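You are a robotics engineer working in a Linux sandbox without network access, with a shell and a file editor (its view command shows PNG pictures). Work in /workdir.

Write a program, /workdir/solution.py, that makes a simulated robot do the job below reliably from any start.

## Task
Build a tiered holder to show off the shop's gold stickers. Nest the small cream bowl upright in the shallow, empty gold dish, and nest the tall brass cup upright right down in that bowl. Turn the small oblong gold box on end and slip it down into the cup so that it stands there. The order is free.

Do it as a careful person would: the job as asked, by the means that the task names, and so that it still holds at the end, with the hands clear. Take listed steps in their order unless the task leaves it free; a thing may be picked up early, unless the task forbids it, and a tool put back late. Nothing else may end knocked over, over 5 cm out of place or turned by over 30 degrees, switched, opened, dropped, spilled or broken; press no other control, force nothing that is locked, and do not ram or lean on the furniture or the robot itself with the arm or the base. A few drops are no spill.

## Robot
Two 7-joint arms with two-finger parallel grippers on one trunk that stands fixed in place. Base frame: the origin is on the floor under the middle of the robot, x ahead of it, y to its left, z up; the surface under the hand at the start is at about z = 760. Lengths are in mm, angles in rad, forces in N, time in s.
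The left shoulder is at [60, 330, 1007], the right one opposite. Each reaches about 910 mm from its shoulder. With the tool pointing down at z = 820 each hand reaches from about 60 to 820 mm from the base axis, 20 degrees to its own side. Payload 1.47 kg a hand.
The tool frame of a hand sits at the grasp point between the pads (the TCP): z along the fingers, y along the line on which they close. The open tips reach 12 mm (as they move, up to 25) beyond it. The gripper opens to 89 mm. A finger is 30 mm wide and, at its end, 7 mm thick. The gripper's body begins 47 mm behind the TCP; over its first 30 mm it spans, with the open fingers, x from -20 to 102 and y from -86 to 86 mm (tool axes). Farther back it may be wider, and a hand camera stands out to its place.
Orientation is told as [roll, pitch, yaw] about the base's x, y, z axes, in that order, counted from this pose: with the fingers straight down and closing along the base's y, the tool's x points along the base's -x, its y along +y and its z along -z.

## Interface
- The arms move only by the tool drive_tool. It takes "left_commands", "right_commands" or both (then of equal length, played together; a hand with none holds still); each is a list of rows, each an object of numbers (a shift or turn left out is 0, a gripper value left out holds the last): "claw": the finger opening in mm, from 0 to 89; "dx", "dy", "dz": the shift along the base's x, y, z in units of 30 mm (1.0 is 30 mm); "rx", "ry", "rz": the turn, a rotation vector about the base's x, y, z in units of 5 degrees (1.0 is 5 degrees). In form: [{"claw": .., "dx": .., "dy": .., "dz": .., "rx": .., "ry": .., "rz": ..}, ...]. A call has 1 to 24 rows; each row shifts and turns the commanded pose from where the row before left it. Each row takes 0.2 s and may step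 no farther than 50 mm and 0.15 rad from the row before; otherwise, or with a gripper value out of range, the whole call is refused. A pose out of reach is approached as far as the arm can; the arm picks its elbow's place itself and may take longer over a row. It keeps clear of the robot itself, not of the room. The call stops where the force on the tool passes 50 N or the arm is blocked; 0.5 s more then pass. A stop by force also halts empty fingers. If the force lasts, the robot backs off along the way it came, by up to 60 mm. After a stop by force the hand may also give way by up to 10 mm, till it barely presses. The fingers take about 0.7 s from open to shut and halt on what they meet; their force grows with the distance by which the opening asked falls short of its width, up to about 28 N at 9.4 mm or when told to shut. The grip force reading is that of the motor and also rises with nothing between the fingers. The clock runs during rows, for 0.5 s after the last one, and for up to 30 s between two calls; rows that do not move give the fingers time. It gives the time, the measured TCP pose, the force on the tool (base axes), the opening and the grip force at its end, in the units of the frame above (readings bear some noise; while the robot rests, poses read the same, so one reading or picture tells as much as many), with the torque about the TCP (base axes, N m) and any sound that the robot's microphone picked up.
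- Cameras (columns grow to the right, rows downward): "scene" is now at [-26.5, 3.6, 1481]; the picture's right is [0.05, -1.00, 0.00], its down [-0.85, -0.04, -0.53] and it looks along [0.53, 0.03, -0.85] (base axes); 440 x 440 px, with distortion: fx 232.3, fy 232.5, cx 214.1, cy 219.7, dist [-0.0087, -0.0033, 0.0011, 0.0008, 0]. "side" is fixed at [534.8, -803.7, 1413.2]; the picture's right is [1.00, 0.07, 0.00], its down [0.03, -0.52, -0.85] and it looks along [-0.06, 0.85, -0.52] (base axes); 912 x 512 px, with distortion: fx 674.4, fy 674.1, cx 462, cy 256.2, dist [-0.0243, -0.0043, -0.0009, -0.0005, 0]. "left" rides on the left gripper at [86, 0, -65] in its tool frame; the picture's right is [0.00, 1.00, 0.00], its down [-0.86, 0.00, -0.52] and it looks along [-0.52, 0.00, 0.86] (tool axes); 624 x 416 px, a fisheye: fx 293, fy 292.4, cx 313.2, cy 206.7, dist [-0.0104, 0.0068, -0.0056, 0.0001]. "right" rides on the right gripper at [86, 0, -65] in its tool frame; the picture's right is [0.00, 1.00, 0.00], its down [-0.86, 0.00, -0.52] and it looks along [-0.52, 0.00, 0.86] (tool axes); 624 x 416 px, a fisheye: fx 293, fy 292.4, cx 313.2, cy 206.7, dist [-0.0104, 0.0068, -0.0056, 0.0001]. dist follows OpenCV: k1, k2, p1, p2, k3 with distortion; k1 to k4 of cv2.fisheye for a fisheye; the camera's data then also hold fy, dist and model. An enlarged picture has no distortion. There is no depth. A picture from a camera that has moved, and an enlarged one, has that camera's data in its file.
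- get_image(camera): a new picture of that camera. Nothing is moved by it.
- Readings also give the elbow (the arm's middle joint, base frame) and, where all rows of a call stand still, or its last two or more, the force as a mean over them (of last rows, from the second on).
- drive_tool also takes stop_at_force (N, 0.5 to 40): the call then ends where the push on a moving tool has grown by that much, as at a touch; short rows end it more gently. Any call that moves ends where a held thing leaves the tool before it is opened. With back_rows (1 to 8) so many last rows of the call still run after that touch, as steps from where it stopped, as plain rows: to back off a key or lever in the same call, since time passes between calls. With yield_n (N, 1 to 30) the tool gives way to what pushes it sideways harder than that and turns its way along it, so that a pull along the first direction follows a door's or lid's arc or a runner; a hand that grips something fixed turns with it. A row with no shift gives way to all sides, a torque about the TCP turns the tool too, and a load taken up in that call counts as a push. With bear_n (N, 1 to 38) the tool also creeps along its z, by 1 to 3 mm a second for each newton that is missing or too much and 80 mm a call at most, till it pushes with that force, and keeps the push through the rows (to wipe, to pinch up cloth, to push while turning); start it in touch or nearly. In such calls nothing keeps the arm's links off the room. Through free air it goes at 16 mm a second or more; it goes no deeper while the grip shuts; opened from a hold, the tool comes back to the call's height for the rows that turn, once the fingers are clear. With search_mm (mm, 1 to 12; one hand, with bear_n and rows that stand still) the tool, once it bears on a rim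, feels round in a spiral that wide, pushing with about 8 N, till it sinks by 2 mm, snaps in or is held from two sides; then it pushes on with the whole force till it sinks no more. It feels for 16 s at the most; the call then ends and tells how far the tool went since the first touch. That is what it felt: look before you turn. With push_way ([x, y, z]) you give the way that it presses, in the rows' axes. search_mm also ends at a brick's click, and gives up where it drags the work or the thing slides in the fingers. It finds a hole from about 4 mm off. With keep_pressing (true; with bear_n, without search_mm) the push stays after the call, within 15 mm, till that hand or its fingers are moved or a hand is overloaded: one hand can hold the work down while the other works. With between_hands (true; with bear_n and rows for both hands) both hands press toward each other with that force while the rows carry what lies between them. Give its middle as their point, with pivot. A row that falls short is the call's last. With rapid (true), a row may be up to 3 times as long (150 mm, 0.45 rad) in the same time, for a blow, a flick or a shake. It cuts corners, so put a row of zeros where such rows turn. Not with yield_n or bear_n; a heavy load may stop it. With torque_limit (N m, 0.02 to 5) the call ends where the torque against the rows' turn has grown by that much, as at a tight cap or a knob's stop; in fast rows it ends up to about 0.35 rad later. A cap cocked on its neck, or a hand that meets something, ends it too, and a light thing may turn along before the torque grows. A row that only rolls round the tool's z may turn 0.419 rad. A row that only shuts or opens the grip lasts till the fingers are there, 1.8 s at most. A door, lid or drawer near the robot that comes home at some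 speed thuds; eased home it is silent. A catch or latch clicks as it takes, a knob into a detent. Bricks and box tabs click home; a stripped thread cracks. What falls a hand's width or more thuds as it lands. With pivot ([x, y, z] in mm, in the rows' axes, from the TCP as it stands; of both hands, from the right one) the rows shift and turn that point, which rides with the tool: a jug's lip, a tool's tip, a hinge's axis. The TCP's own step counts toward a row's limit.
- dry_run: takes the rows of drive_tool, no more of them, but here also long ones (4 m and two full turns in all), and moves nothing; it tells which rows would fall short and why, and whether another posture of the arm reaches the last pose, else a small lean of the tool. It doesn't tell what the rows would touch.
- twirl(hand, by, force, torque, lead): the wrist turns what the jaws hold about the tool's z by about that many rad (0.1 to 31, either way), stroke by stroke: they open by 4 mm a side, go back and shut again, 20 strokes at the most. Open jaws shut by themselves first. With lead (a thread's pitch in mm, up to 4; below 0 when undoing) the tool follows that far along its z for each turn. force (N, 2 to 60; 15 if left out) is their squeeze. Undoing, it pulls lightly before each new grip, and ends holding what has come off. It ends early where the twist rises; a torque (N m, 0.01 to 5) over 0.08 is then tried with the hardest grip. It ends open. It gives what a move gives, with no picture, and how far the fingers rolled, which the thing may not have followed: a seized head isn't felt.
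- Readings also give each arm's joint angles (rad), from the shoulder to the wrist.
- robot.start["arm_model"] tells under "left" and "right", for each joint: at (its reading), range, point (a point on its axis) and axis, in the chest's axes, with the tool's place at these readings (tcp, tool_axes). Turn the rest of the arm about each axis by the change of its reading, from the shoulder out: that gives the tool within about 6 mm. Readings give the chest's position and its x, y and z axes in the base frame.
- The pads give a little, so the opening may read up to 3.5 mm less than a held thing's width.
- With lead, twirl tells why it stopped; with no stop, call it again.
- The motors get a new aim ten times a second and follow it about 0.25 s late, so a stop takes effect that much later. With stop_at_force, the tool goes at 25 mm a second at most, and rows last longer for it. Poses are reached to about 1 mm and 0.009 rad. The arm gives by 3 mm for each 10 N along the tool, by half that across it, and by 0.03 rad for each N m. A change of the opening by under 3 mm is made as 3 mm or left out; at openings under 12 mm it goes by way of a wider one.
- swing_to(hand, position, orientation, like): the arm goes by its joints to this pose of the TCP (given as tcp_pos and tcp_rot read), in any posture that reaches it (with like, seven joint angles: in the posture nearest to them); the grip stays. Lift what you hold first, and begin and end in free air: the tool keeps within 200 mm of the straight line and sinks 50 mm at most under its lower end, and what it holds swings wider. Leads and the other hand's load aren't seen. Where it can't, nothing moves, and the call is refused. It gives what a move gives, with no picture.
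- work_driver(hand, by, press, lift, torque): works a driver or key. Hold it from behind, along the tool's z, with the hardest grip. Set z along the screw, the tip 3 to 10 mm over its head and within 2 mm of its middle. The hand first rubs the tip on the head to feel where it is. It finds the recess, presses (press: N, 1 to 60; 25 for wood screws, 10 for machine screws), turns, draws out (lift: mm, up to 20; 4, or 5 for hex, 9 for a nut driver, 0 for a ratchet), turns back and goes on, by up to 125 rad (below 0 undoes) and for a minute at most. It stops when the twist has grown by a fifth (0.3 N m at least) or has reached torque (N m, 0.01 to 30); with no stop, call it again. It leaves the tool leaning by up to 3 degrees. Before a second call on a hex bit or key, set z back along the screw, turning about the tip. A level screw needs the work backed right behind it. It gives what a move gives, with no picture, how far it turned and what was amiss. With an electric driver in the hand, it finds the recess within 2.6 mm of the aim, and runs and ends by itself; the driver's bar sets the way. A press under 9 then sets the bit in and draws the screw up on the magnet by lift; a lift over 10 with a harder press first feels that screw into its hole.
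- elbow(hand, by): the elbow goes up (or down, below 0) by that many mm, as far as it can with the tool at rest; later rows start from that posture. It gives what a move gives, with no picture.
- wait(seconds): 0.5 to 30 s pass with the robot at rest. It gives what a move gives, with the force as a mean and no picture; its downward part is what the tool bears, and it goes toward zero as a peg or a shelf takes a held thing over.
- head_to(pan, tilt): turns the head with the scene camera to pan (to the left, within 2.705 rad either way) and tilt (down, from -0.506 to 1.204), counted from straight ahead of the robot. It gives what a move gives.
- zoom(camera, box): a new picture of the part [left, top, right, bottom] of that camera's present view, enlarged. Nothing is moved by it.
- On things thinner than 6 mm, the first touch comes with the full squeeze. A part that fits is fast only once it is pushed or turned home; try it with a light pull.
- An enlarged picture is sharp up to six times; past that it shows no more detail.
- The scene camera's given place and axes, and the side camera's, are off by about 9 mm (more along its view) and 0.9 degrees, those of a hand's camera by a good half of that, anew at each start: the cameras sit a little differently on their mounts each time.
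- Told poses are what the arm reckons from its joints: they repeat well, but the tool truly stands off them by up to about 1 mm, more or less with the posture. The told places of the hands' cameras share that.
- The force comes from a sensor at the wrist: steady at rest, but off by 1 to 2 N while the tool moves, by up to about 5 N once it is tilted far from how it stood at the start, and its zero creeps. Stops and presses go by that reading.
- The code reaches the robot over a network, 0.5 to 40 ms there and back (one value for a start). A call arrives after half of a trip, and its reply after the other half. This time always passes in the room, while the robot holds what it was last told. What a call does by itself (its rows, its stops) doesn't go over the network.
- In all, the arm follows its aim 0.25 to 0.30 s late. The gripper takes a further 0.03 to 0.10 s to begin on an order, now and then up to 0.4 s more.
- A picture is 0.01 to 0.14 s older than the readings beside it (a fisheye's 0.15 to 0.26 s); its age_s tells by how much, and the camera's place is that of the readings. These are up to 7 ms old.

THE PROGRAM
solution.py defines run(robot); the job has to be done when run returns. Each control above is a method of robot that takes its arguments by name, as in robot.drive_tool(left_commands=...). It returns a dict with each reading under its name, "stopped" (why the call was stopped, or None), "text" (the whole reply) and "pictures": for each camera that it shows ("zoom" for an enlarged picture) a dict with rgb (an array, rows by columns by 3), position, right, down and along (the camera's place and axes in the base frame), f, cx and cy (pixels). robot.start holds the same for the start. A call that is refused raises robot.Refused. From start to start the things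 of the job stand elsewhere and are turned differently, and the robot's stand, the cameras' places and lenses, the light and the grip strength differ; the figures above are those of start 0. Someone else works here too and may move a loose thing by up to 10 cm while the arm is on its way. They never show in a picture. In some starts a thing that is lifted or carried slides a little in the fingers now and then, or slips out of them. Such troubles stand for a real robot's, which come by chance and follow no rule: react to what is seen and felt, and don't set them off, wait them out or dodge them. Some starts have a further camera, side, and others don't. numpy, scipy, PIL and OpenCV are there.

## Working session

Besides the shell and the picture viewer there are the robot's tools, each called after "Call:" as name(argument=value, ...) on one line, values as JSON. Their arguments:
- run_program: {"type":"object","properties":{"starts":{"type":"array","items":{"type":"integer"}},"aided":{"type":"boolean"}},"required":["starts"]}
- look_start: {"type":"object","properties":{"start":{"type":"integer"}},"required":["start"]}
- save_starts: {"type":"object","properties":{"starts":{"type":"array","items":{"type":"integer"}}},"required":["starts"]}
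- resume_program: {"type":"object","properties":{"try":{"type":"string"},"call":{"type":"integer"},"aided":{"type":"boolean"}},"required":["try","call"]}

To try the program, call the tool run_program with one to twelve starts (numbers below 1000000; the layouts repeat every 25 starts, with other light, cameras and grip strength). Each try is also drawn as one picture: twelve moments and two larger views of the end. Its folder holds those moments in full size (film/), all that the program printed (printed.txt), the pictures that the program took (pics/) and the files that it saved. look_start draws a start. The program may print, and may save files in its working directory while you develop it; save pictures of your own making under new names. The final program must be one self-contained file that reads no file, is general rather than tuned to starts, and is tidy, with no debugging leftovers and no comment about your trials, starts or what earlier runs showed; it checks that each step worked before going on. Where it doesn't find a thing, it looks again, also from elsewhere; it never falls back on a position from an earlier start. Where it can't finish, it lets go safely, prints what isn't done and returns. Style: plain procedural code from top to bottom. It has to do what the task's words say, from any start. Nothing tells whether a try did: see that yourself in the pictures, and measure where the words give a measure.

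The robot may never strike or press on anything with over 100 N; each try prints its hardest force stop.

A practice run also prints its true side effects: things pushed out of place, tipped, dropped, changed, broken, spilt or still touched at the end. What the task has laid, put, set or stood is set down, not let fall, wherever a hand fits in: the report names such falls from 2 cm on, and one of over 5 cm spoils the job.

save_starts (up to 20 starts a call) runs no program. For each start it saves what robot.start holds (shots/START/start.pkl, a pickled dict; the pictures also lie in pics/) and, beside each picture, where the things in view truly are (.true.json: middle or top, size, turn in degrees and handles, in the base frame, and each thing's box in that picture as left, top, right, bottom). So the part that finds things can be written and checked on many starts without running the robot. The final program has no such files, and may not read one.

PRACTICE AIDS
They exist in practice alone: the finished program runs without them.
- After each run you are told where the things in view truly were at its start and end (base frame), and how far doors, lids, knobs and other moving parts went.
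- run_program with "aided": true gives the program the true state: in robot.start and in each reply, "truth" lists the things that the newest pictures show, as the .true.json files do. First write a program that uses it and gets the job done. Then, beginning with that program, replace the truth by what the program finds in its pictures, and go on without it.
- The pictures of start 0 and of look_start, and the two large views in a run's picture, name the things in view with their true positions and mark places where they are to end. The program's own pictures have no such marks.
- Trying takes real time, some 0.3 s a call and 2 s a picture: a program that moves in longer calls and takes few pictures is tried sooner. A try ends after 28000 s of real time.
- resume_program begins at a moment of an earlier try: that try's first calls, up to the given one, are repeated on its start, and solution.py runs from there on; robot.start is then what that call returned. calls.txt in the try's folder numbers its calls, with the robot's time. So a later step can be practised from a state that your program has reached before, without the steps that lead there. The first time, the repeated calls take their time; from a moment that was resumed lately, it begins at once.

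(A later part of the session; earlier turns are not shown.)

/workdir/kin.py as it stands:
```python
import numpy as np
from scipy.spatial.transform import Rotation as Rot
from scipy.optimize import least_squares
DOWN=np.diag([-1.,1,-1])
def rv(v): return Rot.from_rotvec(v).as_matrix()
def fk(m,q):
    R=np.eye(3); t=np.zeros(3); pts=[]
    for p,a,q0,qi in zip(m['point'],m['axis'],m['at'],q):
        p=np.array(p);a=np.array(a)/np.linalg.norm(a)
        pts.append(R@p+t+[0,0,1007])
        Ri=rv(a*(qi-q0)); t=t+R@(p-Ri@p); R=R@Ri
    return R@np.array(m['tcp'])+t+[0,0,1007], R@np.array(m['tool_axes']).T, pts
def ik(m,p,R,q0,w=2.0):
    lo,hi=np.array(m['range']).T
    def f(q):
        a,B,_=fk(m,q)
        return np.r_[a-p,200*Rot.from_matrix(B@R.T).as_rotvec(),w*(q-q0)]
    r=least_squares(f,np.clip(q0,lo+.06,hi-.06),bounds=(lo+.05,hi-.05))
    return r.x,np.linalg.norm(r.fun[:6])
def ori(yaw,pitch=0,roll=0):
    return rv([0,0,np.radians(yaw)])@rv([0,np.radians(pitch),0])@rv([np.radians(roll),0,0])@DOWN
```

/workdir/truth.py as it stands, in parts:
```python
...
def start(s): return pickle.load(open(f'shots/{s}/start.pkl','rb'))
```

```bash
cd /workdir; python3 -c "
from kin import *; from truth import *
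np.set_printoptions(precision=2,suppress=True,linewidth=150)
M=start(0)['arm_model']
q=np.array(M['right']['at'])
for h in M: print(fk(M[h],q)[:2]); print(fk(M[h],np.zeros(7))[0],np.array(fk(M[h],np.zeros(7))[2]).ravel())
for s in range(0,40,5):
  d=start(s); print(np.array(d['left_joint angles']),np.array(d['right_joint angles']), d['left_tcp_rot'])
"
cat > base.py <<'E'
import numpy as np, pickle
from scipy.spatial.transform import Rotation as Rot
DOWN=np.diag([-1.,1,-1])
def rv(v): return Rot.from_rotvec(v).as_matrix()
def ori(yaw,pitch=0,roll=0):
    return rv([0,0,np.radians(yaw)])@rv([0,np.radians(pitch),0])@rv([np.radians(roll),0,0])@DOWN
S={}
def pose(h):
    r=S['r']; return np.array(r[h+'_tcp_pos']), Rot.from_euler('xyz',r[h+'_tcp_rot']).as_matrix()@DOWN
def upd(r):
    if 'left_tcp_pos' in r: S['r']=r
    return r
def move(robot,h,p,R=None,claw=None,step=35,turn=0.12,**kw):
    p0,R0=pose(h)
    if R is None: R=R0
    d=np.array(p,float)-p0; w=Rot.from_matrix(R@R0.T).as_rotvec()
    n=int(max(1,np.ceil(np.linalg.norm(d)/step),np.ceil(np.linalg.norm(w)/turn)))
    row=dict(zip(['dx','dy','dz','rx','ry','rz'],map(float,np.r_[d/n/30,w/n/np.radians(5)])))
    if claw is not None: row['claw']=float(claw)
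    while n>0:
        k=min(n,24); n-=k
        r=upd(robot.drive_tool(**{h+'_commands':[row]*k},**kw))
        if r['stopped']: print('stopped',r['stopped']); break
    return r
def swing(robot,h,p,R,like=None):
    kw={} if like is None else {'like':list(map(float,like))}
    return upd(robot.swing_to(hand=h,position=list(map(float,p)),orientation=Rot.from_matrix(R@DOWN).as_euler('xyz').tolist(),**kw))
def grip(robot,h,w,n=1):
    return upd(robot.drive_tool(**{h+'_commands':[{'claw':float(w)}]+[{}]*(n-1)}))
def show(h,tag=''):
    r=S['r']; print(tag,r['t'],r[h+'_tcp_pos'],r[h+'_tcp_rot'],'F',r[h+'_wrist_force'],'M',r[h+'_moment'],'w',r[h+'_grip_width'],r[h+'_grasp_force'],'q',r[h+'_joint angles'],r[h+'_elbow'])
def snap(robot,cam,name,box=None):
    r=robot.get_image(camera=cam) if box is None else robot.zoom(camera=cam,box=list(map(int,box)))
    pic=list(r['pictures'].values())[0]
    pickle.dump({'pic':pic,'r':{k:v for k,v in S['r'].items() if k!='pictures'}},open(name+'.pkl','wb'))
    return r
E
cat > e1.py <<'E'
def run(robot):
    S['r']=robot.start
    r=snap(robot,'side','bowl_side',[170,350,322,470]); print(r.keys()); print(r['text']); print({k:v for k,v in r['pictures']['zoom'].items() if k!='rgb'})
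    snap(robot,'side','cup_side',[280,180,432,350])
    snap(robot,'side','box_side',[600,260,820,440])
    r=swing(robot,'right',[450,-150,1050],ori(180,20),[0.45,0,0,1.8,0,1.5,0.4]); print(r['text']); show('right')
    r=move(robot,'right',[720,-17,930],ori(180,35)); print(r['text'], list(r['pictures'])); show('right')
    r=snap(robot,'right','box1'); print(r['text'])
    r=snap(robot,'right','box1z',[212,100,412,300]); print({k:v for k,v in r['pictures']['zoom'].items() if k!='rgb'})
    snap(robot,'side','side1')
    move(robot,'right',[760,-17,880],ori(180,35),claw=55); show('right')
    snap(robot,'right','box2')
    snap(robot,'side','side2',[520,100,820,400])
    move(robot,'right',[450,-150,1000],ori(180,0),claw=89); show('right')
    move(robot,'right',[226,-188,920],ori(180,0)); show('right')
    snap(robot,'right','bowl1')
    move(robot,'right',[379,45,900],ori(180,0)); show('right')
    snap(robot,'right','dish1')
    snap(robot,'scene','scene1')
    move(robot,'right',[400,-250,1000],ori(180,0)); show('right')
    swing(robot,'left',[400,230,1050],ori(180,0),[0.3,0,0,1.8,0,1.5,0.4]); show('left')
    move(robot,'left',[283,260,960],ori(180,0)); show('left')
    snap(robot,'left','cup1')
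    snap(robot,'side','side3')
E
cat base.py e1.py > solution.py
```

```text
(array([ 444.89,  127.27, 1037.37]), array([[-1.,  0., -0.],
       [ 0.,  1., -0.],
       [ 0., -0., -1.]]))
[ -41.24  330.03 1889.19] [  60.    330.   1007.     60.    330.   1007.     60.    329.97 1299.96  112.49  329.99 1299.95   34.92  330.08 1642.4    34.92  330.08 1642.4
  -41.18  330.06 1739.39]
(array([ 444.9, -127.2, 1037.4]), array([[-1., -0., -0.],
       [-0.,  1.,  0.],
       [ 0.,  0., -1.]]))
[ -41.17 -330.11 1889.2 ] [  60.   -330.   1007.     60.   -330.   1007.     59.96 -330.05 1299.98  112.44 -330.   1299.96   34.84 -329.98 1642.41   34.84 -329.98 1642.41
  -41.19 -330.03 1739.4 ]
[ 1.45 -0.73 -0.81  2.12 -0.5   1.58 -2.35] [ 0.92 -0.16 -0.41  2.   -0.07  1.29 -2.6 ] [0.002, -0.002, 0.003]
[ 1.34 -0.66 -0.78  2.17 -0.45  1.49 -2.42] [ 1.26 -0.27 -0.72  2.01 -0.18  1.34 -2.53] [0.0, -0.002, 0.0]
[ 0.69 -0.31 -0.06  2.04 -0.02  1.41 -2.51] [ 1.13 -0.52 -0.44  2.04 -0.21  1.58 -2.4 ] [0.0, 0.0, 0.0]
[ 1.11 -0.43 -0.43  2.09 -0.17  1.45 -2.4 ] [ 1.02 -0.43 -0.36  2.06 -0.15  1.49 -2.44] [0.0, 0.002, 0.002]
[ 0.9  -0.33 -0.24  2.03 -0.08  1.43 -2.46] [ 1.12 -0.62 -0.43  2.05 -0.25  1.67 -2.41] [-0.002, 0.0, 0.0]
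[ 1.19 -0.58 -0.47  2.   -0.26  1.68 -2.38] [ 0.78 -0.26 -0.12  1.94 -0.03  1.47 -2.47] [0.002, 0.0, -0.002]
[ 1.48 -0.7  -0.79  2.02 -0.48  1.65 -2.36] [ 1.01 -0.4  -0.34  1.91 -0.13  1.61 -2.45] [0.0, 0.0, 0.0]
[ 0.7  -0.31 -0.09  1.86 -0.02  1.59 -2.52] [ 1.37 -0.6  -0.79  2.11 -0.41  1.49 -2.42] [-0.002, 0.0, -0.002]
```

Call:
run_program(starts=[0], aided=true)

```text
start 0: the program ran to its end; ended at 23 s after 22 calls; force stops 0; side effects: none; picture: runs/003_start0/film.png
truly, at the start (base frame, mm): small bowl middle [226.0, -188.0, 784.0], turned -86.0 degrees; coin dish top [379.0, 45.0, 762.0], turned 32.0 degrees; brass cup middle [283.0, 260.0, 810.0], turned -125.0 degrees; bead bowl top [226.0, -188.0, 765.0], turned -86.0 degrees; gold sticker box middle [817.0, -17.0, 775.0], turned -92.0 degrees; brass cup top [283.0, 260.0, 764.0], turned -125.0 degrees; wooden rubber stamp middle [490.0, -200.0, 799.0], turned -90.0 degrees; kraft card middle [500.0, -70.0, 760.0], turned -93.0 degrees; sticker pack middle [496.0, 145.0, 817.0], turned -90.0 degrees; sticker pack middle [524.0, 150.0, 819.0], turned -90.0 degrees; sticker pack middle [538.0, 155.0, 821.0], turned -90.0 degrees; sticker pack middle [552.0, 163.0, 817.0], turned -90.0 degrees; sticker pack middle [566.0, 148.0, 817.0], turned -90.0 degrees; sticker pack middle [582.0, 132.0, 825.0], turned -90.0 degrees; coin dish middle [379.0, 45.0, 769.0], turned 32.0 degrees; sticker pack middle [595.0, 145.0, 819.0], turned -90.0 degrees
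truly, at the end (base frame, mm): small bowl middle [226.0, -188.0, 784.0], turned -86.0 degrees; coin dish top [379.0, 45.0, 762.0], turned 32.0 degrees; brass cup middle [283.0, 260.0, 810.0], turned -125.0 degrees; bead bowl top [226.0, -188.0, 765.0], turned -86.0 degrees; gold sticker box middle [817.0, -17.0, 775.0], turned -92.0 degrees; brass cup top [283.0, 260.0, 764.0], turned -125.0 degrees; wooden rubber stamp middle [490.0, -200.0, 799.0], turned -90.0 degrees; ink pad middle [540.0, -330.0, 768.0], turned -90.0 degrees; sticker pack middle [496.0, 145.0, 817.0], turned -90.0 degrees; sticker pack middle [524.0, 150.0, 819.0], turned -90.0 degrees; coin dish middle [379.0, 45.0, 769.0], turned 32.0 degrees; sticker pack middle [538.0, 155.0, 821.0], turned -90.0 degrees; kraft card middle [500.0, -70.0, 760.0], turned -93.0 degrees; sticker pack middle [552.0, 163.0, 817.0], turned -90.0 degrees; sticker pack middle [566.0, 148.0, 817.0], turned -90.0 degrees; clear tray middle [552.0, 148.0, 785.0], turned -90.0 degrees
truly, parts that move: tape drawer slides from 0 (shut) to 300 (open) mm: 0 at the start, 0 to 0 on the way, 0 at the end
 [15.2, -384.0, 1295.9]
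t: 7.3
left_tcp_pos: [400.2, 233.6, 1073.9]
left_tcp_rot: [0.002, -0.002, 0.003]
left_wrist_force: [0.3, 0.0, 0.3]
left_moment: [-0.01, 0.04, 0.0]
left_grip_width: 88.7
left_grasp_force: 0.0
left_joint angles: [1.449, -0.73, -0.806, 2.115, -0.504, 1.58, -2.356]
left_elbow: [76.9, 501.0, 1249.9]
right_tcp_pos: [720.4, -16.9, 929.9]
right_tcp_rot: [0.0, 0.611, 3.136]
right_wrist_force: [-1.7, -0.6, -3.2]
right_moment: [0.08, -0.48, 0.07]
right_grip_width: 88.7
right_grasp_force: 0.1
right_joint angles: [0.653, 0.616, -0.211, 1.525, -0.36, 0.497, 0.791]
right_elbow: [234.3, -210.1, 1216.9]
right joints allow a turn about the tool's z of: [2.967, -4.189]
chest position: [0.2, 0.0, 1006.9]
chest axes: [[1.0, 0.0001, 0.0], [-0.0001, 1.0, 0.0], [0.0, 0.0, 1.0]]
head pan, tilt: [0.049, 1.014] []
 7.3 [720.4, -16.9, 929.9] [0.0, 0.611, 3.136] F [-1.7, -0.6, -3.2] M [0.08, -0.48, 0.07] w 88.7 0.1 q [0.653, 0.616, -0.211, 1.525, -0.36, 0.497, 0.791] [234.3, -210.1, 1216.9]
taken
{'position': array([ 754.2,  -17.6, 1032.7]), 'right': array([-7.2e-03, -1.0e+00,  8.0e-04]), 'down': array([-0.9975,  0.0071, -0.071 ]), 'along': array([ 0.0709, -0.0013, -0.9975]), 'f': 834.3, 'cx': 316.0, 'cy': 334.6, 'age_s': 0.219}
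 8.4 [759.2, -17.3, 880.5] [-0.002, 0.614, -3.138] F [-1.8, 0.0, -3.4] M [0.01, -0.49, 0.02] w 54.9 0.0 q [0.59, 0.803, -0.187, 1.361, -0.328, 0.457, 0.75] [270.0, -200.8, 1172.9]
 11.2 [450.3, -150.8, 1000.0] [0.0, 0.003, -3.14] F [-0.4, -0.2, 0.1] M [0.0, -0.02, -0.01] w 88.7 0.0 q [0.48, -0.155, -0.045, 2.115, -0.009, 1.178, 0.438] [66.9, -329.0, 1304.9]
 13.2 [226.5, -187.2, 920.0] [0.003, 0.003, -3.14] F [-0.1, 0.2, -0.2] M [-0.02, -0.01, 0.0] w 88.7 0.0 q [0.639, -0.93, 0.068, 2.887, 0.054, 1.185, 0.658] [-104.9, -448.8, 1224.3]
 15.5 [379.2, 44.6, 899.3] [0.0, -0.007, 3.135] F [0.5, -0.1, -0.6] M [0.01, 0.07, 0.0] w 88.7 0.1 q [0.637, 0.155, 0.236, 2.059, -0.038, 0.935, 0.899] [129.9, -263.0, 1289.1]
 17.8 [399.6, -249.8, 1001.1] [-0.007, -0.002, -3.136] F [-0.2, 0.3, 0.0] M [-0.04, -0.03, -0.01] w 88.7 0.0 q [0.384, -0.436, -0.134, 2.36, -0.052, 1.215, 0.276] [-8.1, -365.0, 1295.1]
 21.5 [399.7, 229.6, 1049.4] [-0.002, 0.002, 3.141] F [0.3, 0.0, 0.2] M [-0.01, 0.05, 0.0] w 88.7 0.1 q [0.291, -0.428, -0.002, 2.218, -0.003, 1.347, 0.288] [-9.9, 351.0, 1295.0]
 23.0 [283.4, 260.5, 959.9] [0.0, -0.002, 3.14] F [0.2, -0.2, -0.1] M [0.03, 0.05, 0.0] w 88.7 0.1 q [0.29, -0.876, 0.01, 2.751, 0.009, 1.271, 0.293] [-123.9, 383.9, 1234.9]
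```

```bash
cd /workdir; ls runs/003_start0 runs/003_start0/pics; head -c 1200 runs/003_start0/printed.txt; python3 -c "
import pickle,cv2,numpy as np
def L(n): return pickle.load(open(f'runs/003_start0/{n}.pkl','rb'))['pic']['rgb'][:,:,::-1]
for n in ['bowl_side','cup_side','box_side','box1','box1z','side2']: print(n,L(n).shape)
def row(ims,h): return np.hstack([cv2.resize(i,(int(i.shape[1]*h/i.shape[0]),h),interpolation=cv2.INTER_AREA) for i in ims])
cv2.imwrite('v/a.png',row([L('bowl_side'),L('cup_side'),L('box_side')],480))
cv2.imwrite('v/b.png',row([L('box1z'),L('side2')],680))
cv2.imwrite('v/c.png',np.vstack([np.hstack([L('box2'),L('bowl1')]),np.hstack([L('dish1'),L('cup1')])]))
"
```

```text
runs/003_start0:
bowl1.pkl
bowl_side.pkl
box1.pkl
box1z.pkl
box2.pkl
box_side.pkl
calls.txt
cup1.pkl
cup_side.pkl
dish1.pkl
film
film.png
pics
printed.txt
scene1.pkl
side1.pkl
side2.pkl
side3.pkl
solution.py

runs/003_start0/pics:
000_left.json
000_left.png
000_right.json
000_right.png
000_scene.json
000_scene.png
000_side.json
000_side.png
001_zoom.json
001_zoom.png
002_zoom.json
002_zoom.png
003_zoom.json
003_zoom.png
007_right.json
007_right.png
008_zoom.json
008_zoom.png
009_side.json
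009_side.png
011_right.json
011_right.png
012_zoom.json
012_zoom.png
016_right.json
016_right.png
018_right.json
018_right.png
019_scene.json
019_scene.png
024_left.json
024_left.png
025_side.json
025_side.png
dict_keys(['stopped', 'text', '4.22 times; it has an f, cx and cy of its own', 'truth', 'pictures'])
4.22 times; it has an f, cx and cy of its own
{'position': array([ 534.8, -803.7, 1413.2]), 'right': array([0.9978, 0.0665, 0.    ]), 'down': array([ 0.0346, -0.5197, -0.8536]), 'along': array([-0.0568,  0.8517, -0.5209]), 'f': 2847.4, 'cx': 1372.8, 'cy': -397.1, 'age_s': 0.044}
t: 4.6
left_tcp_pos: [400.1, 233.5, 1073.9]
left_tcp_rot: [0.002, -0.002, 0.003]
left_wrist_force: [0.1, -0.1, 0.2]
left_moment: [0.01, 0.02, 0.0]
left_grip_width: 88.7
left_grasp_force: 0.1
left_joint angles: [1.449, -0.73, -0.806, 2.115, -0.504, 1.58, -2.354]
left_elbow: [76.9, 501.0, 1249.9]
right_tcp_pos: [449.9, -149.9, 1050.2]
right_tcp_rot: [0.002, 0.347, -3.138]
right_wrist_force: [-0.9, -0.2, -2.2]
right_moment: [0.03, -0.24, 0.01]
right_grip_width: 88.7
right_grasp_force: 0.0
right_joint angles: [0.731, -0.412, -0.19, 2.295, -0.309, 0.97, 0.681]
right_elbow: [15.2, -384.0, 1295.9]
chest position: [0.1, 0.0, 1006.9]
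chest axes: [[1.0, 0.0, 0.0], [0.0, 1.0, 0.0], [0.0, 0.0, 1.0]]
head pan, tilt: [0.049, 1.014]
 4.6 [449.9, -149.9, 1050.2] [0.002, 0.347, -3.138] F [-0.9, -0.2, -2.2] M [0.03, -0.24, 0.bowl_side (514, 912, 3)
cup_side (514, 912, 3)
box_side (514, 912, 3)
box1 (416, 624, 3)
box1z (624, 624, 3)
side2 (514, 912, 3)
```

View /workdir/v/a.png

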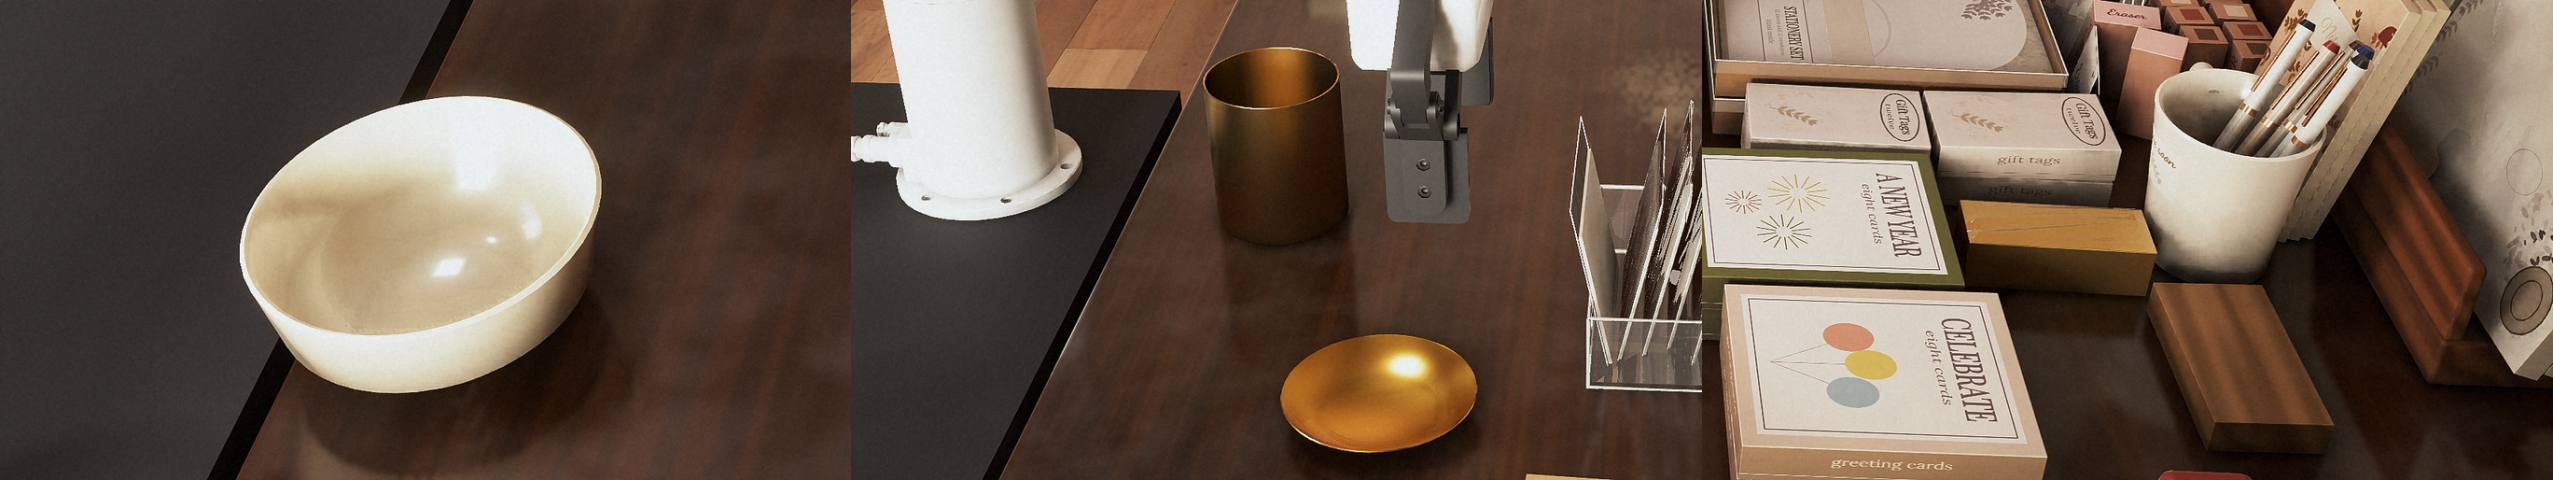

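View /workdir/v/b.png

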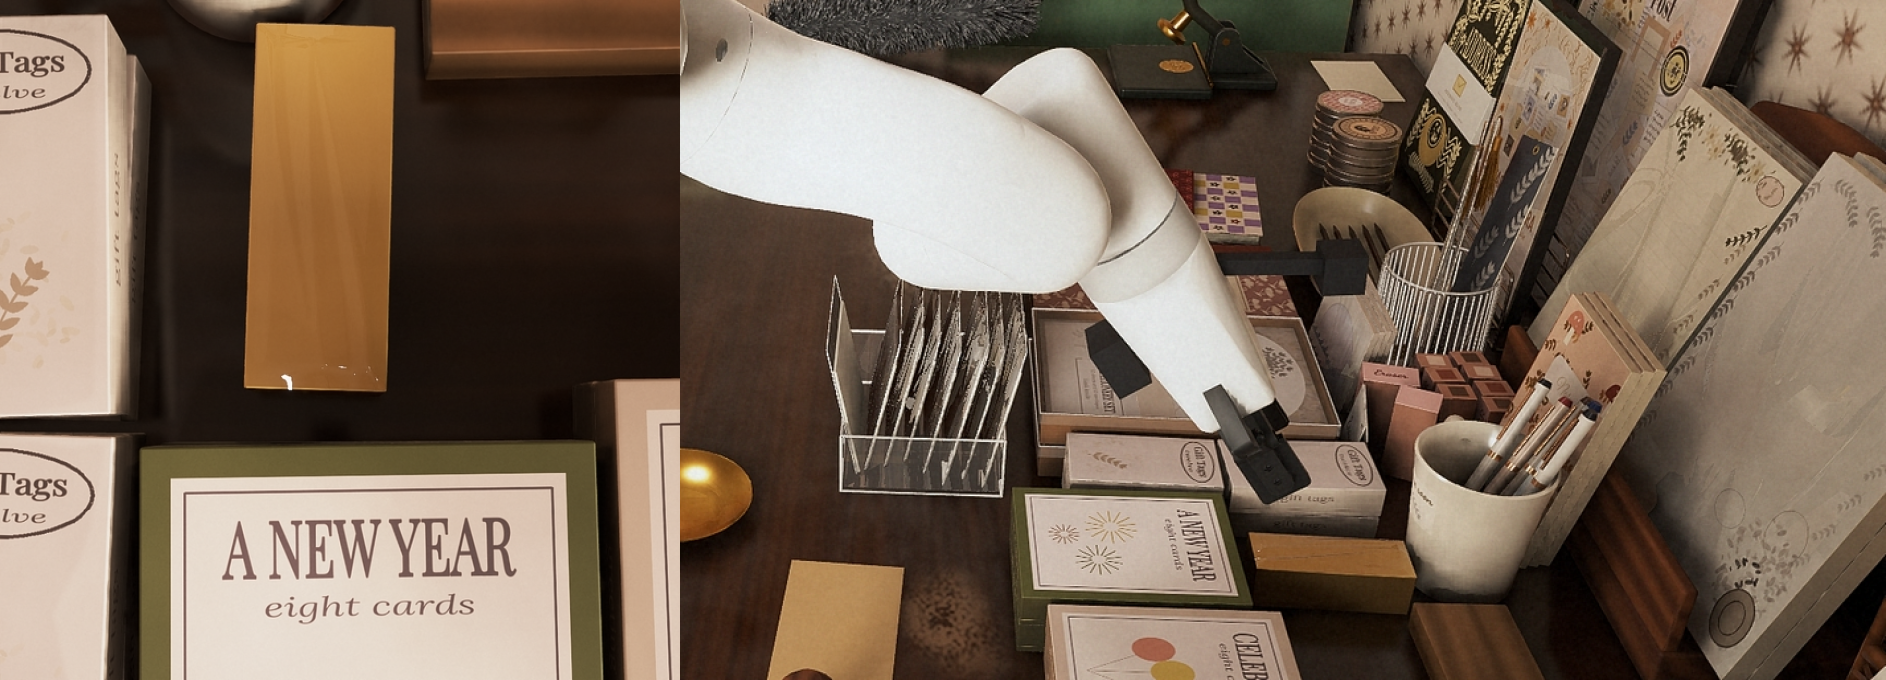

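View /workdir/v/c.png

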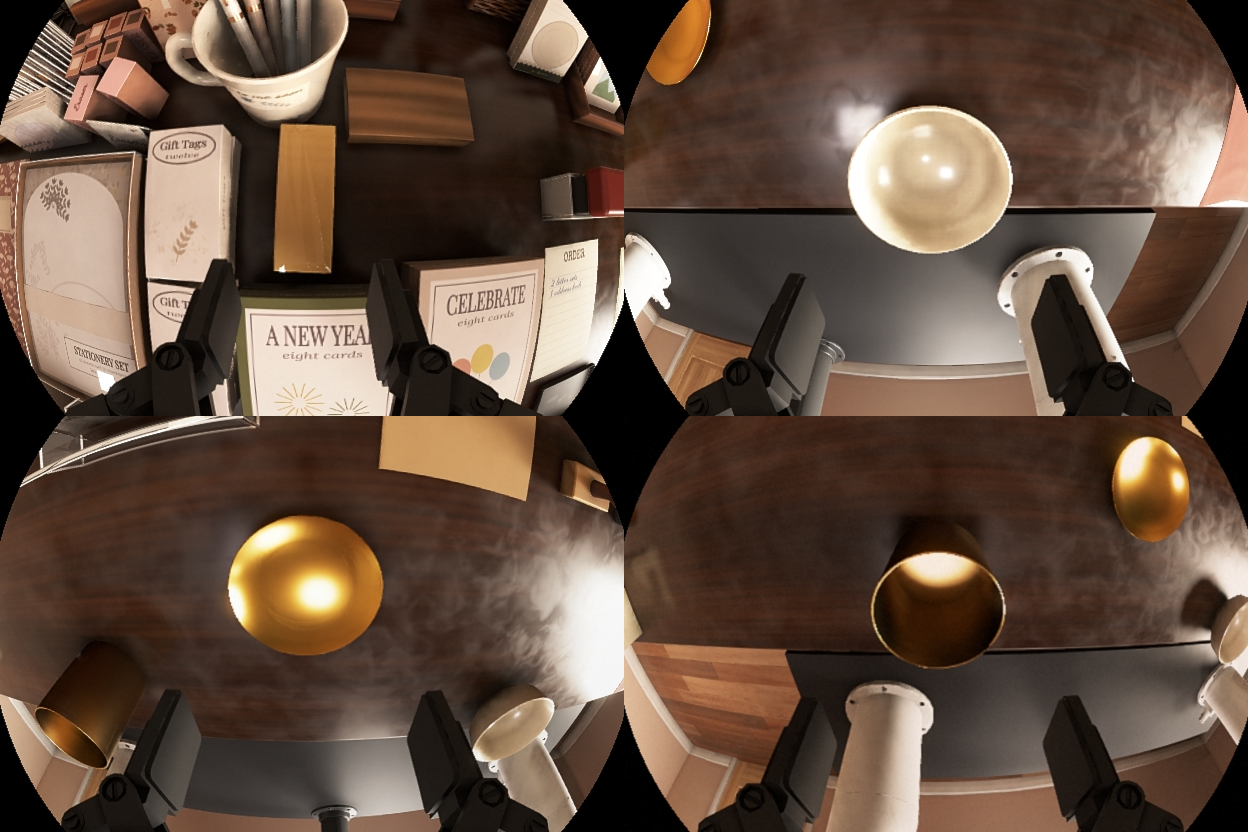

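```bash
cd /workdir; cat > cam.py <<'E'
import numpy as np, cv2, pickle
def project(c,P):
    P=np.asarray(P,float)-c['position']
    x,y,z=P@c['right'],P@c['down'],P@c['along']
    k=c.get('dist')
    if c.get('model')=='fisheye':
        r=np.hypot(x,y)+1e-9; t=np.arctan2(r,z); t2=t*t
        s=t*(1+t2*(k[0]+t2*(k[1]+t2*(k[2]+t2*k[3]))))/r
        u,v=x*s,y*s
    else:
        z=np.maximum(z,1e-3); u,v=x/z,y/z
        if k is not None:
            r2=u*u+v*v; s=1+r2*(k[0]+r2*(k[1]+r2*k[4]))
            u,v=u*s+2*k[2]*u*v+k[3]*(r2+2*u*u), v*s+k[2]*(r2+2*v*v)+2*k[3]*u*v
    return np.stack([c['cx']+c['f']*u,c['cy']+c.get('fy',c['f'])*v],-1)
def load(run,n): return pickle.load(open(f'runs/{run}/{n}.pkl','rb'))
E
cat > e2.py <<'E'
def project(c,P):
    P=np.asarray(P,float)-c['position']
    return np.array([c['cx']+c['f']*(P@c['right'])/(P@c['along']),c['cy']+c['f']*(P@c['down'])/(P@c['along'])])
def run(robot):
    S['r']=robot.start
    sc=robot.start['pictures']['side']
    swing(robot,'right',[450,-250,1100],ori(180,0),[0.45,0,0,1.8,0,1.5,0.4])
    def z(name,half=120,up=60):
        p,R=pose('right'); u=project(sc,p-R[:,2]*up)
        snap(robot,'side',name,[max(0,u[0]-half),max(0,u[1]-half),u[0]+half,min(511,u[1]+half)])
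    # tool axis and closing axis square to the side camera's line of sight
    P=np.array([480,-330,1050.]); v=P-sc['position']; v/=np.linalg.norm(v)
    zz=np.array([0,0,-1.]); zz-=v*(zz@v); zz/=np.linalg.norm(zz)
    R=np.c_[np.cross(-v,zz),-v,zz]
    move(robot,'right',P,R,claw=38); show('right'); z('g_side',170,90)
    R=np.c_[-v,np.cross(zz,-v),zz]
    move(robot,'right',P,R,claw=38); show('right'); z('g_front38',90,30)
    snap(robot,'right','f38')
    grip(robot,'right',0); show('right'); z('g_front0',90,30)
    snap(robot,'right','f0')
    grip(robot,'right',89); show('right'); z('g_front89',90,30)
    snap(robot,'right','f89')
    move(robot,'right',[380,-188,1000],ori(180,0))
    for i,(p,o) in enumerate([([300,-188,870],ori(180,0)),([300,-260,850],ori(130,0)),([240,-300,850],ori(90,0)),([280,-90,850],ori(230,0))]):
        move(robot,'right',p,o); show('right'); snap(robot,'right',f'bowl{i}')
E
cat base.py e2.py > solution.py
```

```text
(no output)
```

Call:
run_program(starts=[0], aided=true)

```text
start 0: the program ran to its end; ended at 25 s after 21 calls; force stops 0; side effects: none; picture: runs/004_start0/film.png
truly, at the start (base frame, mm): small bowl middle [226.0, -188.0, 784.0], turned -86.0 degrees; coin dish top [379.0, 45.0, 762.0], turned 32.0 degrees; brass cup middle [283.0, 260.0, 810.0], turned -125.0 degrees; bead bowl top [226.0, -188.0, 765.0], turned -86.0 degrees; gold sticker box middle [817.0, -17.0, 775.0], turned -92.0 degrees; brass cup top [283.0, 260.0, 764.0], turned -125.0 degrees; wooden rubber stamp middle [490.0, -200.0, 799.0], turned -90.0 degrees; kraft card middle [500.0, -70.0, 760.0], turned -93.0 degrees; sticker pack middle [496.0, 145.0, 817.0], turned -90.0 degrees; sticker pack middle [524.0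, 150.0, 819.0], turned -90.0 degrees; sticker pack middle [538.0, 155.0, 821.0], turned -90.0 degrees; sticker pack middle [552.0, 163.0, 817.0], turned -90.0 degrees; sticker pack middle [566.0, 148.0, 817.0], turned -90.0 degrees; sticker pack middle [582.0, 132.0, 825.0], turned -90.0 degrees; coin dish middle [379.0, 45.0, 769.0], turned 32.0 degrees; sticker pack middle [595.0, 145.0, 819.0], turned -90.0 degrees
truly, at the end (base frame, mm): small bowl middle [251.0, -92.0, 784.0], turned -91.0 degrees; coin dish top [379.0, 45.0, 762.0], turned 32.0 degrees; brass cup middle [283.0, 260.0, 810.0], turned -125.0 degrees; bead bowl top [251.0, -92.0, 765.0], turned -91.0 degrees; gold sticker box middle [817.0, -17.0, 775.0], turned -92.0 degrees; brass cup top [283.0, 260.0, 764.0], turned -125.0 degrees; coin dish middle [379.0, 45.0, 769.0], turned 32.0 degrees; kraft card middle [500.0, -70.0, 760.0], turned -93.0 degrees; wooden rubber stamp middle [490.0, -200.0, 799.0], turned -90.0 degrees; tape drawer middle [380.0, 90.0, 659.0], slid to 0.0 (shut 0.0, open 300.0); sticker pack middle [496.0, 145.0, 817.0], turned -90.0 degrees; sticker pack middle [524.0, 150.0, 819.0], turned -90.0 degrees; sticker pack middle [538.0, 155.0, 821.0], turned -90.0 degrees; sticker pack middle [552.0, 163.0, 817.0], turned -90.0 degrees; sticker pack middle [566.0, 148.0, 817.0], turned -90.0 degrees; sticker pack middle [582.0, 132.0, 825.0], turned -90.0 degrees
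truly, parts that move: wrapping drawer slides from 0 (shut) to 300 (open) mm: 0 at the start, 0 to 0 on the way, 0 at the end; tape drawer slides from 0 (shut) to 300 (open) mm: 0 at the start, 0 to 0 on the way, 0 at the end
 5.7 [480.3, -330.1, 1051.1] [0.651, -0.005, -3.03] F [-0.7, 0.6, -0.2] M [-0.08, -0.09, 0.04] w 38.4 0.1 q [0.297, -0.15, 0.038, 2.056, -0.632, 1.436, 0.374] [67.3, -326.1, 1304.9]
 9.1 [480.2, -330.1, 1049.4] [-0.002, 0.657, 1.683] F [-0.6, 0.9, -0.8] M [-0.19, -0.08, 0.04] w 38.4 0.0 q [0.206, -0.154, 0.124, 2.068, -0.627, 1.421, 1.944] [64.9, -322.0, 1305.1]
 10.2 [480.4, -330.2, 1048.1] [0.011, 0.654, 1.692] F [-0.6, 0.5, -0.7] M [-0.11, -0.08, 0.05] w 0.0 21.0 q [0.206, -0.147, 0.124, 2.063, -0.625, 1.426, 1.939] [66.9, -322.0, 1303.9]
 11.6 [480.3, -330.3, 1048.1] [0.011, 0.654, 1.692] F [-0.5, 0.8, -0.9] M [-0.18, -0.07, 0.03] w 88.7 0.1 q [0.206, -0.147, 0.124, 2.063, -0.625, 1.426, 1.939] [66.9, -322.0, 1303.9]
 16.5 [299.8, -188.5, 870.3] [-0.005, -0.004, 3.138] F [0.3, 0.0, -0.4] M [0.01, 0.05, 0.0] w 88.7 0.0 q [0.606, -0.543, -0.082, 2.834, -0.049, 0.85, 0.571] [-25.0, -394.0, 1285.0]
 18.7 [299.7, -259.7, 850.5] [0.007, -0.007, 2.272] F [0.1, 0.2, -0.3] M [-0.03, 0.01, 0.01] w 88.7 0.1 q [0.321, -0.616, -0.045, 2.943, -0.03, 0.824, 1.175] [-59.2, -372.0, 1275.9]
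 20.4 [240.3, -300.2, 849.8] [0.0, 0.002, 1.573] F [-0.2, 0.0, -0.1] M [0.02, -0.02, 0.0] w 88.7 0.1 q [0.117, -1.059, 0.068, 3.14, 0.066, 1.061, 1.688] [-169.1, -353.0, 1196.0]
 25.2 [279.6, -89.7, 849.0] [0.004, 0.002, -2.269] F [0.1, 0.1, -0.6] M [-0.01, 0.01, -0.01] w 88.7 0.0 q [0.948, -0.297, -0.122, 2.717, -0.058, 0.717, 0.002] [44.1, -362.9, 1302.0]
```

```bash
cd /workdir; cat > t1.py <<'E'
from cam import *; from kin import *
def tp(d,h='right'):
    r=d['r']; return np.array(r[h+'_tcp_pos']), Rot.from_euler('xyz',r[h+'_tcp_rot']).as_matrix()@DOWN
def ortho(n,ax,a0,a1,z0,z1,s,g):
    d=load('004_start0',n); p,R=tp(d); c=d['pic']
    A,Z=np.meshgrid(np.arange(a0,a1,1/s),np.arange(z0,z1,1/s))
    uv=project(c,p+A[...,None]*R[:,ax]+Z[...,None]*R[:,2]).astype('f')
    im=cv2.remap(c['rgb'][:,:,::-1],uv[...,0],uv[...,1],cv2.INTER_CUBIC)
    im=(255*(im/255)**0.6).astype('uint8')
    for a in range(a0//g*g,a1,g): cv2.line(im,(int((a-a0)*s),0),(int((a-a0)*s),2000),(0,255,255) if a else (0,0,255),1); cv2.putText(im,str(a),(int((a-a0)*s),12),0,.4,(0,255,0))
    for a in range(z0//g*g,z1,g): cv2.line(im,(0,int((a-z0)*s)),(2000,int((a-z0)*s)),(0,255,255) if a else (0,0,255),1); cv2.putText(im,str(a),(0,int((a-z0)*s)),0,.4,(0,255,0))
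    return im
cv2.imwrite('v/a.png',np.hstack([ortho('g_side',0,-100,140,-260,40,2,20),ortho('g_front38',1,-70,70,-80,40,5,10),ortho('g_front0',1,-40,40,-80,40,5,10)]))
E
python3 t1.py
```

```text
(no output)
```

View /workdir/v/a.png

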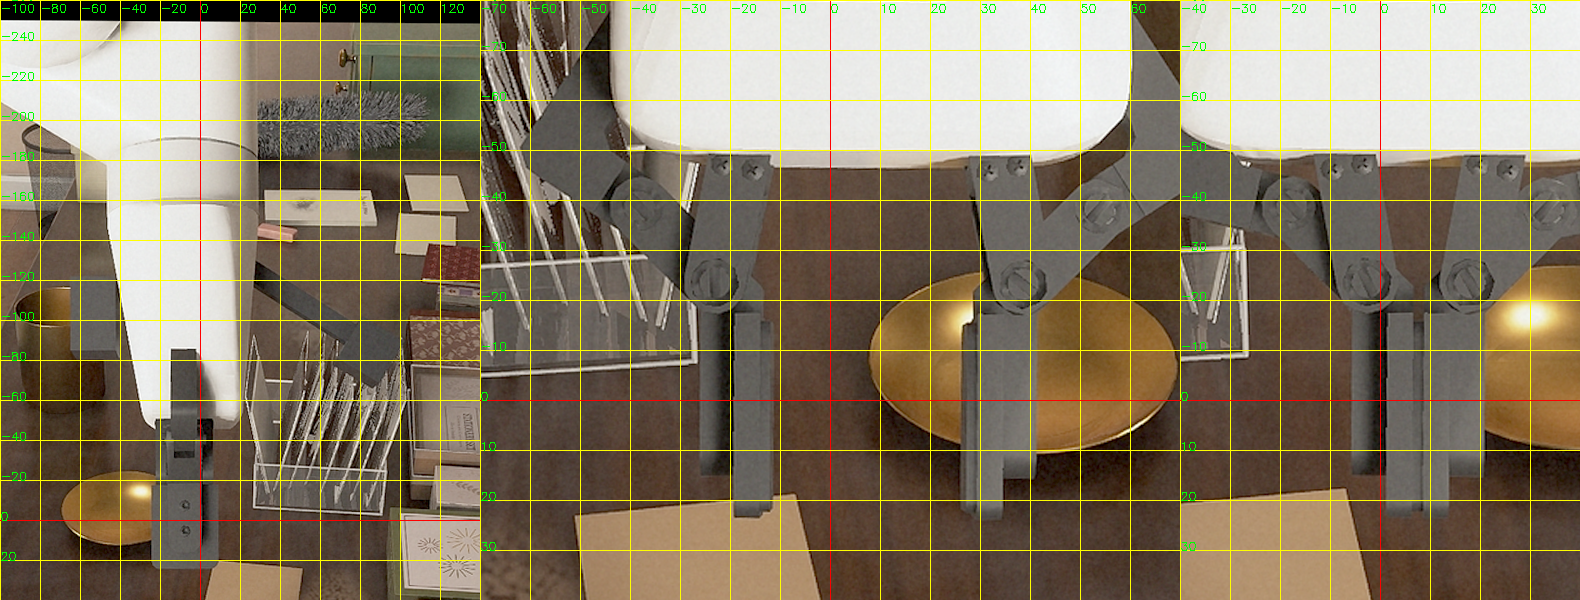

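```bash
cd /workdir; cat > t2.py <<'E'
from cam import *
ims=[]
for i in range(4):
    c=load('004_start0',f'bowl{i}')['pic']; print(c['position'])
    ims.append(c['rgb'][:,:,::-1])
cv2.imwrite('v/a.png',np.vstack([np.hstack(ims[:2]),np.hstack(ims[2:])]))
E
python3 t2.py
```

```text
[ 386.5 -189.4  935. ]
[ 356.1 -326.1  915.2]
[ 240.8 -386.8  914.9]
[335.3 -24.4 914.3]
```

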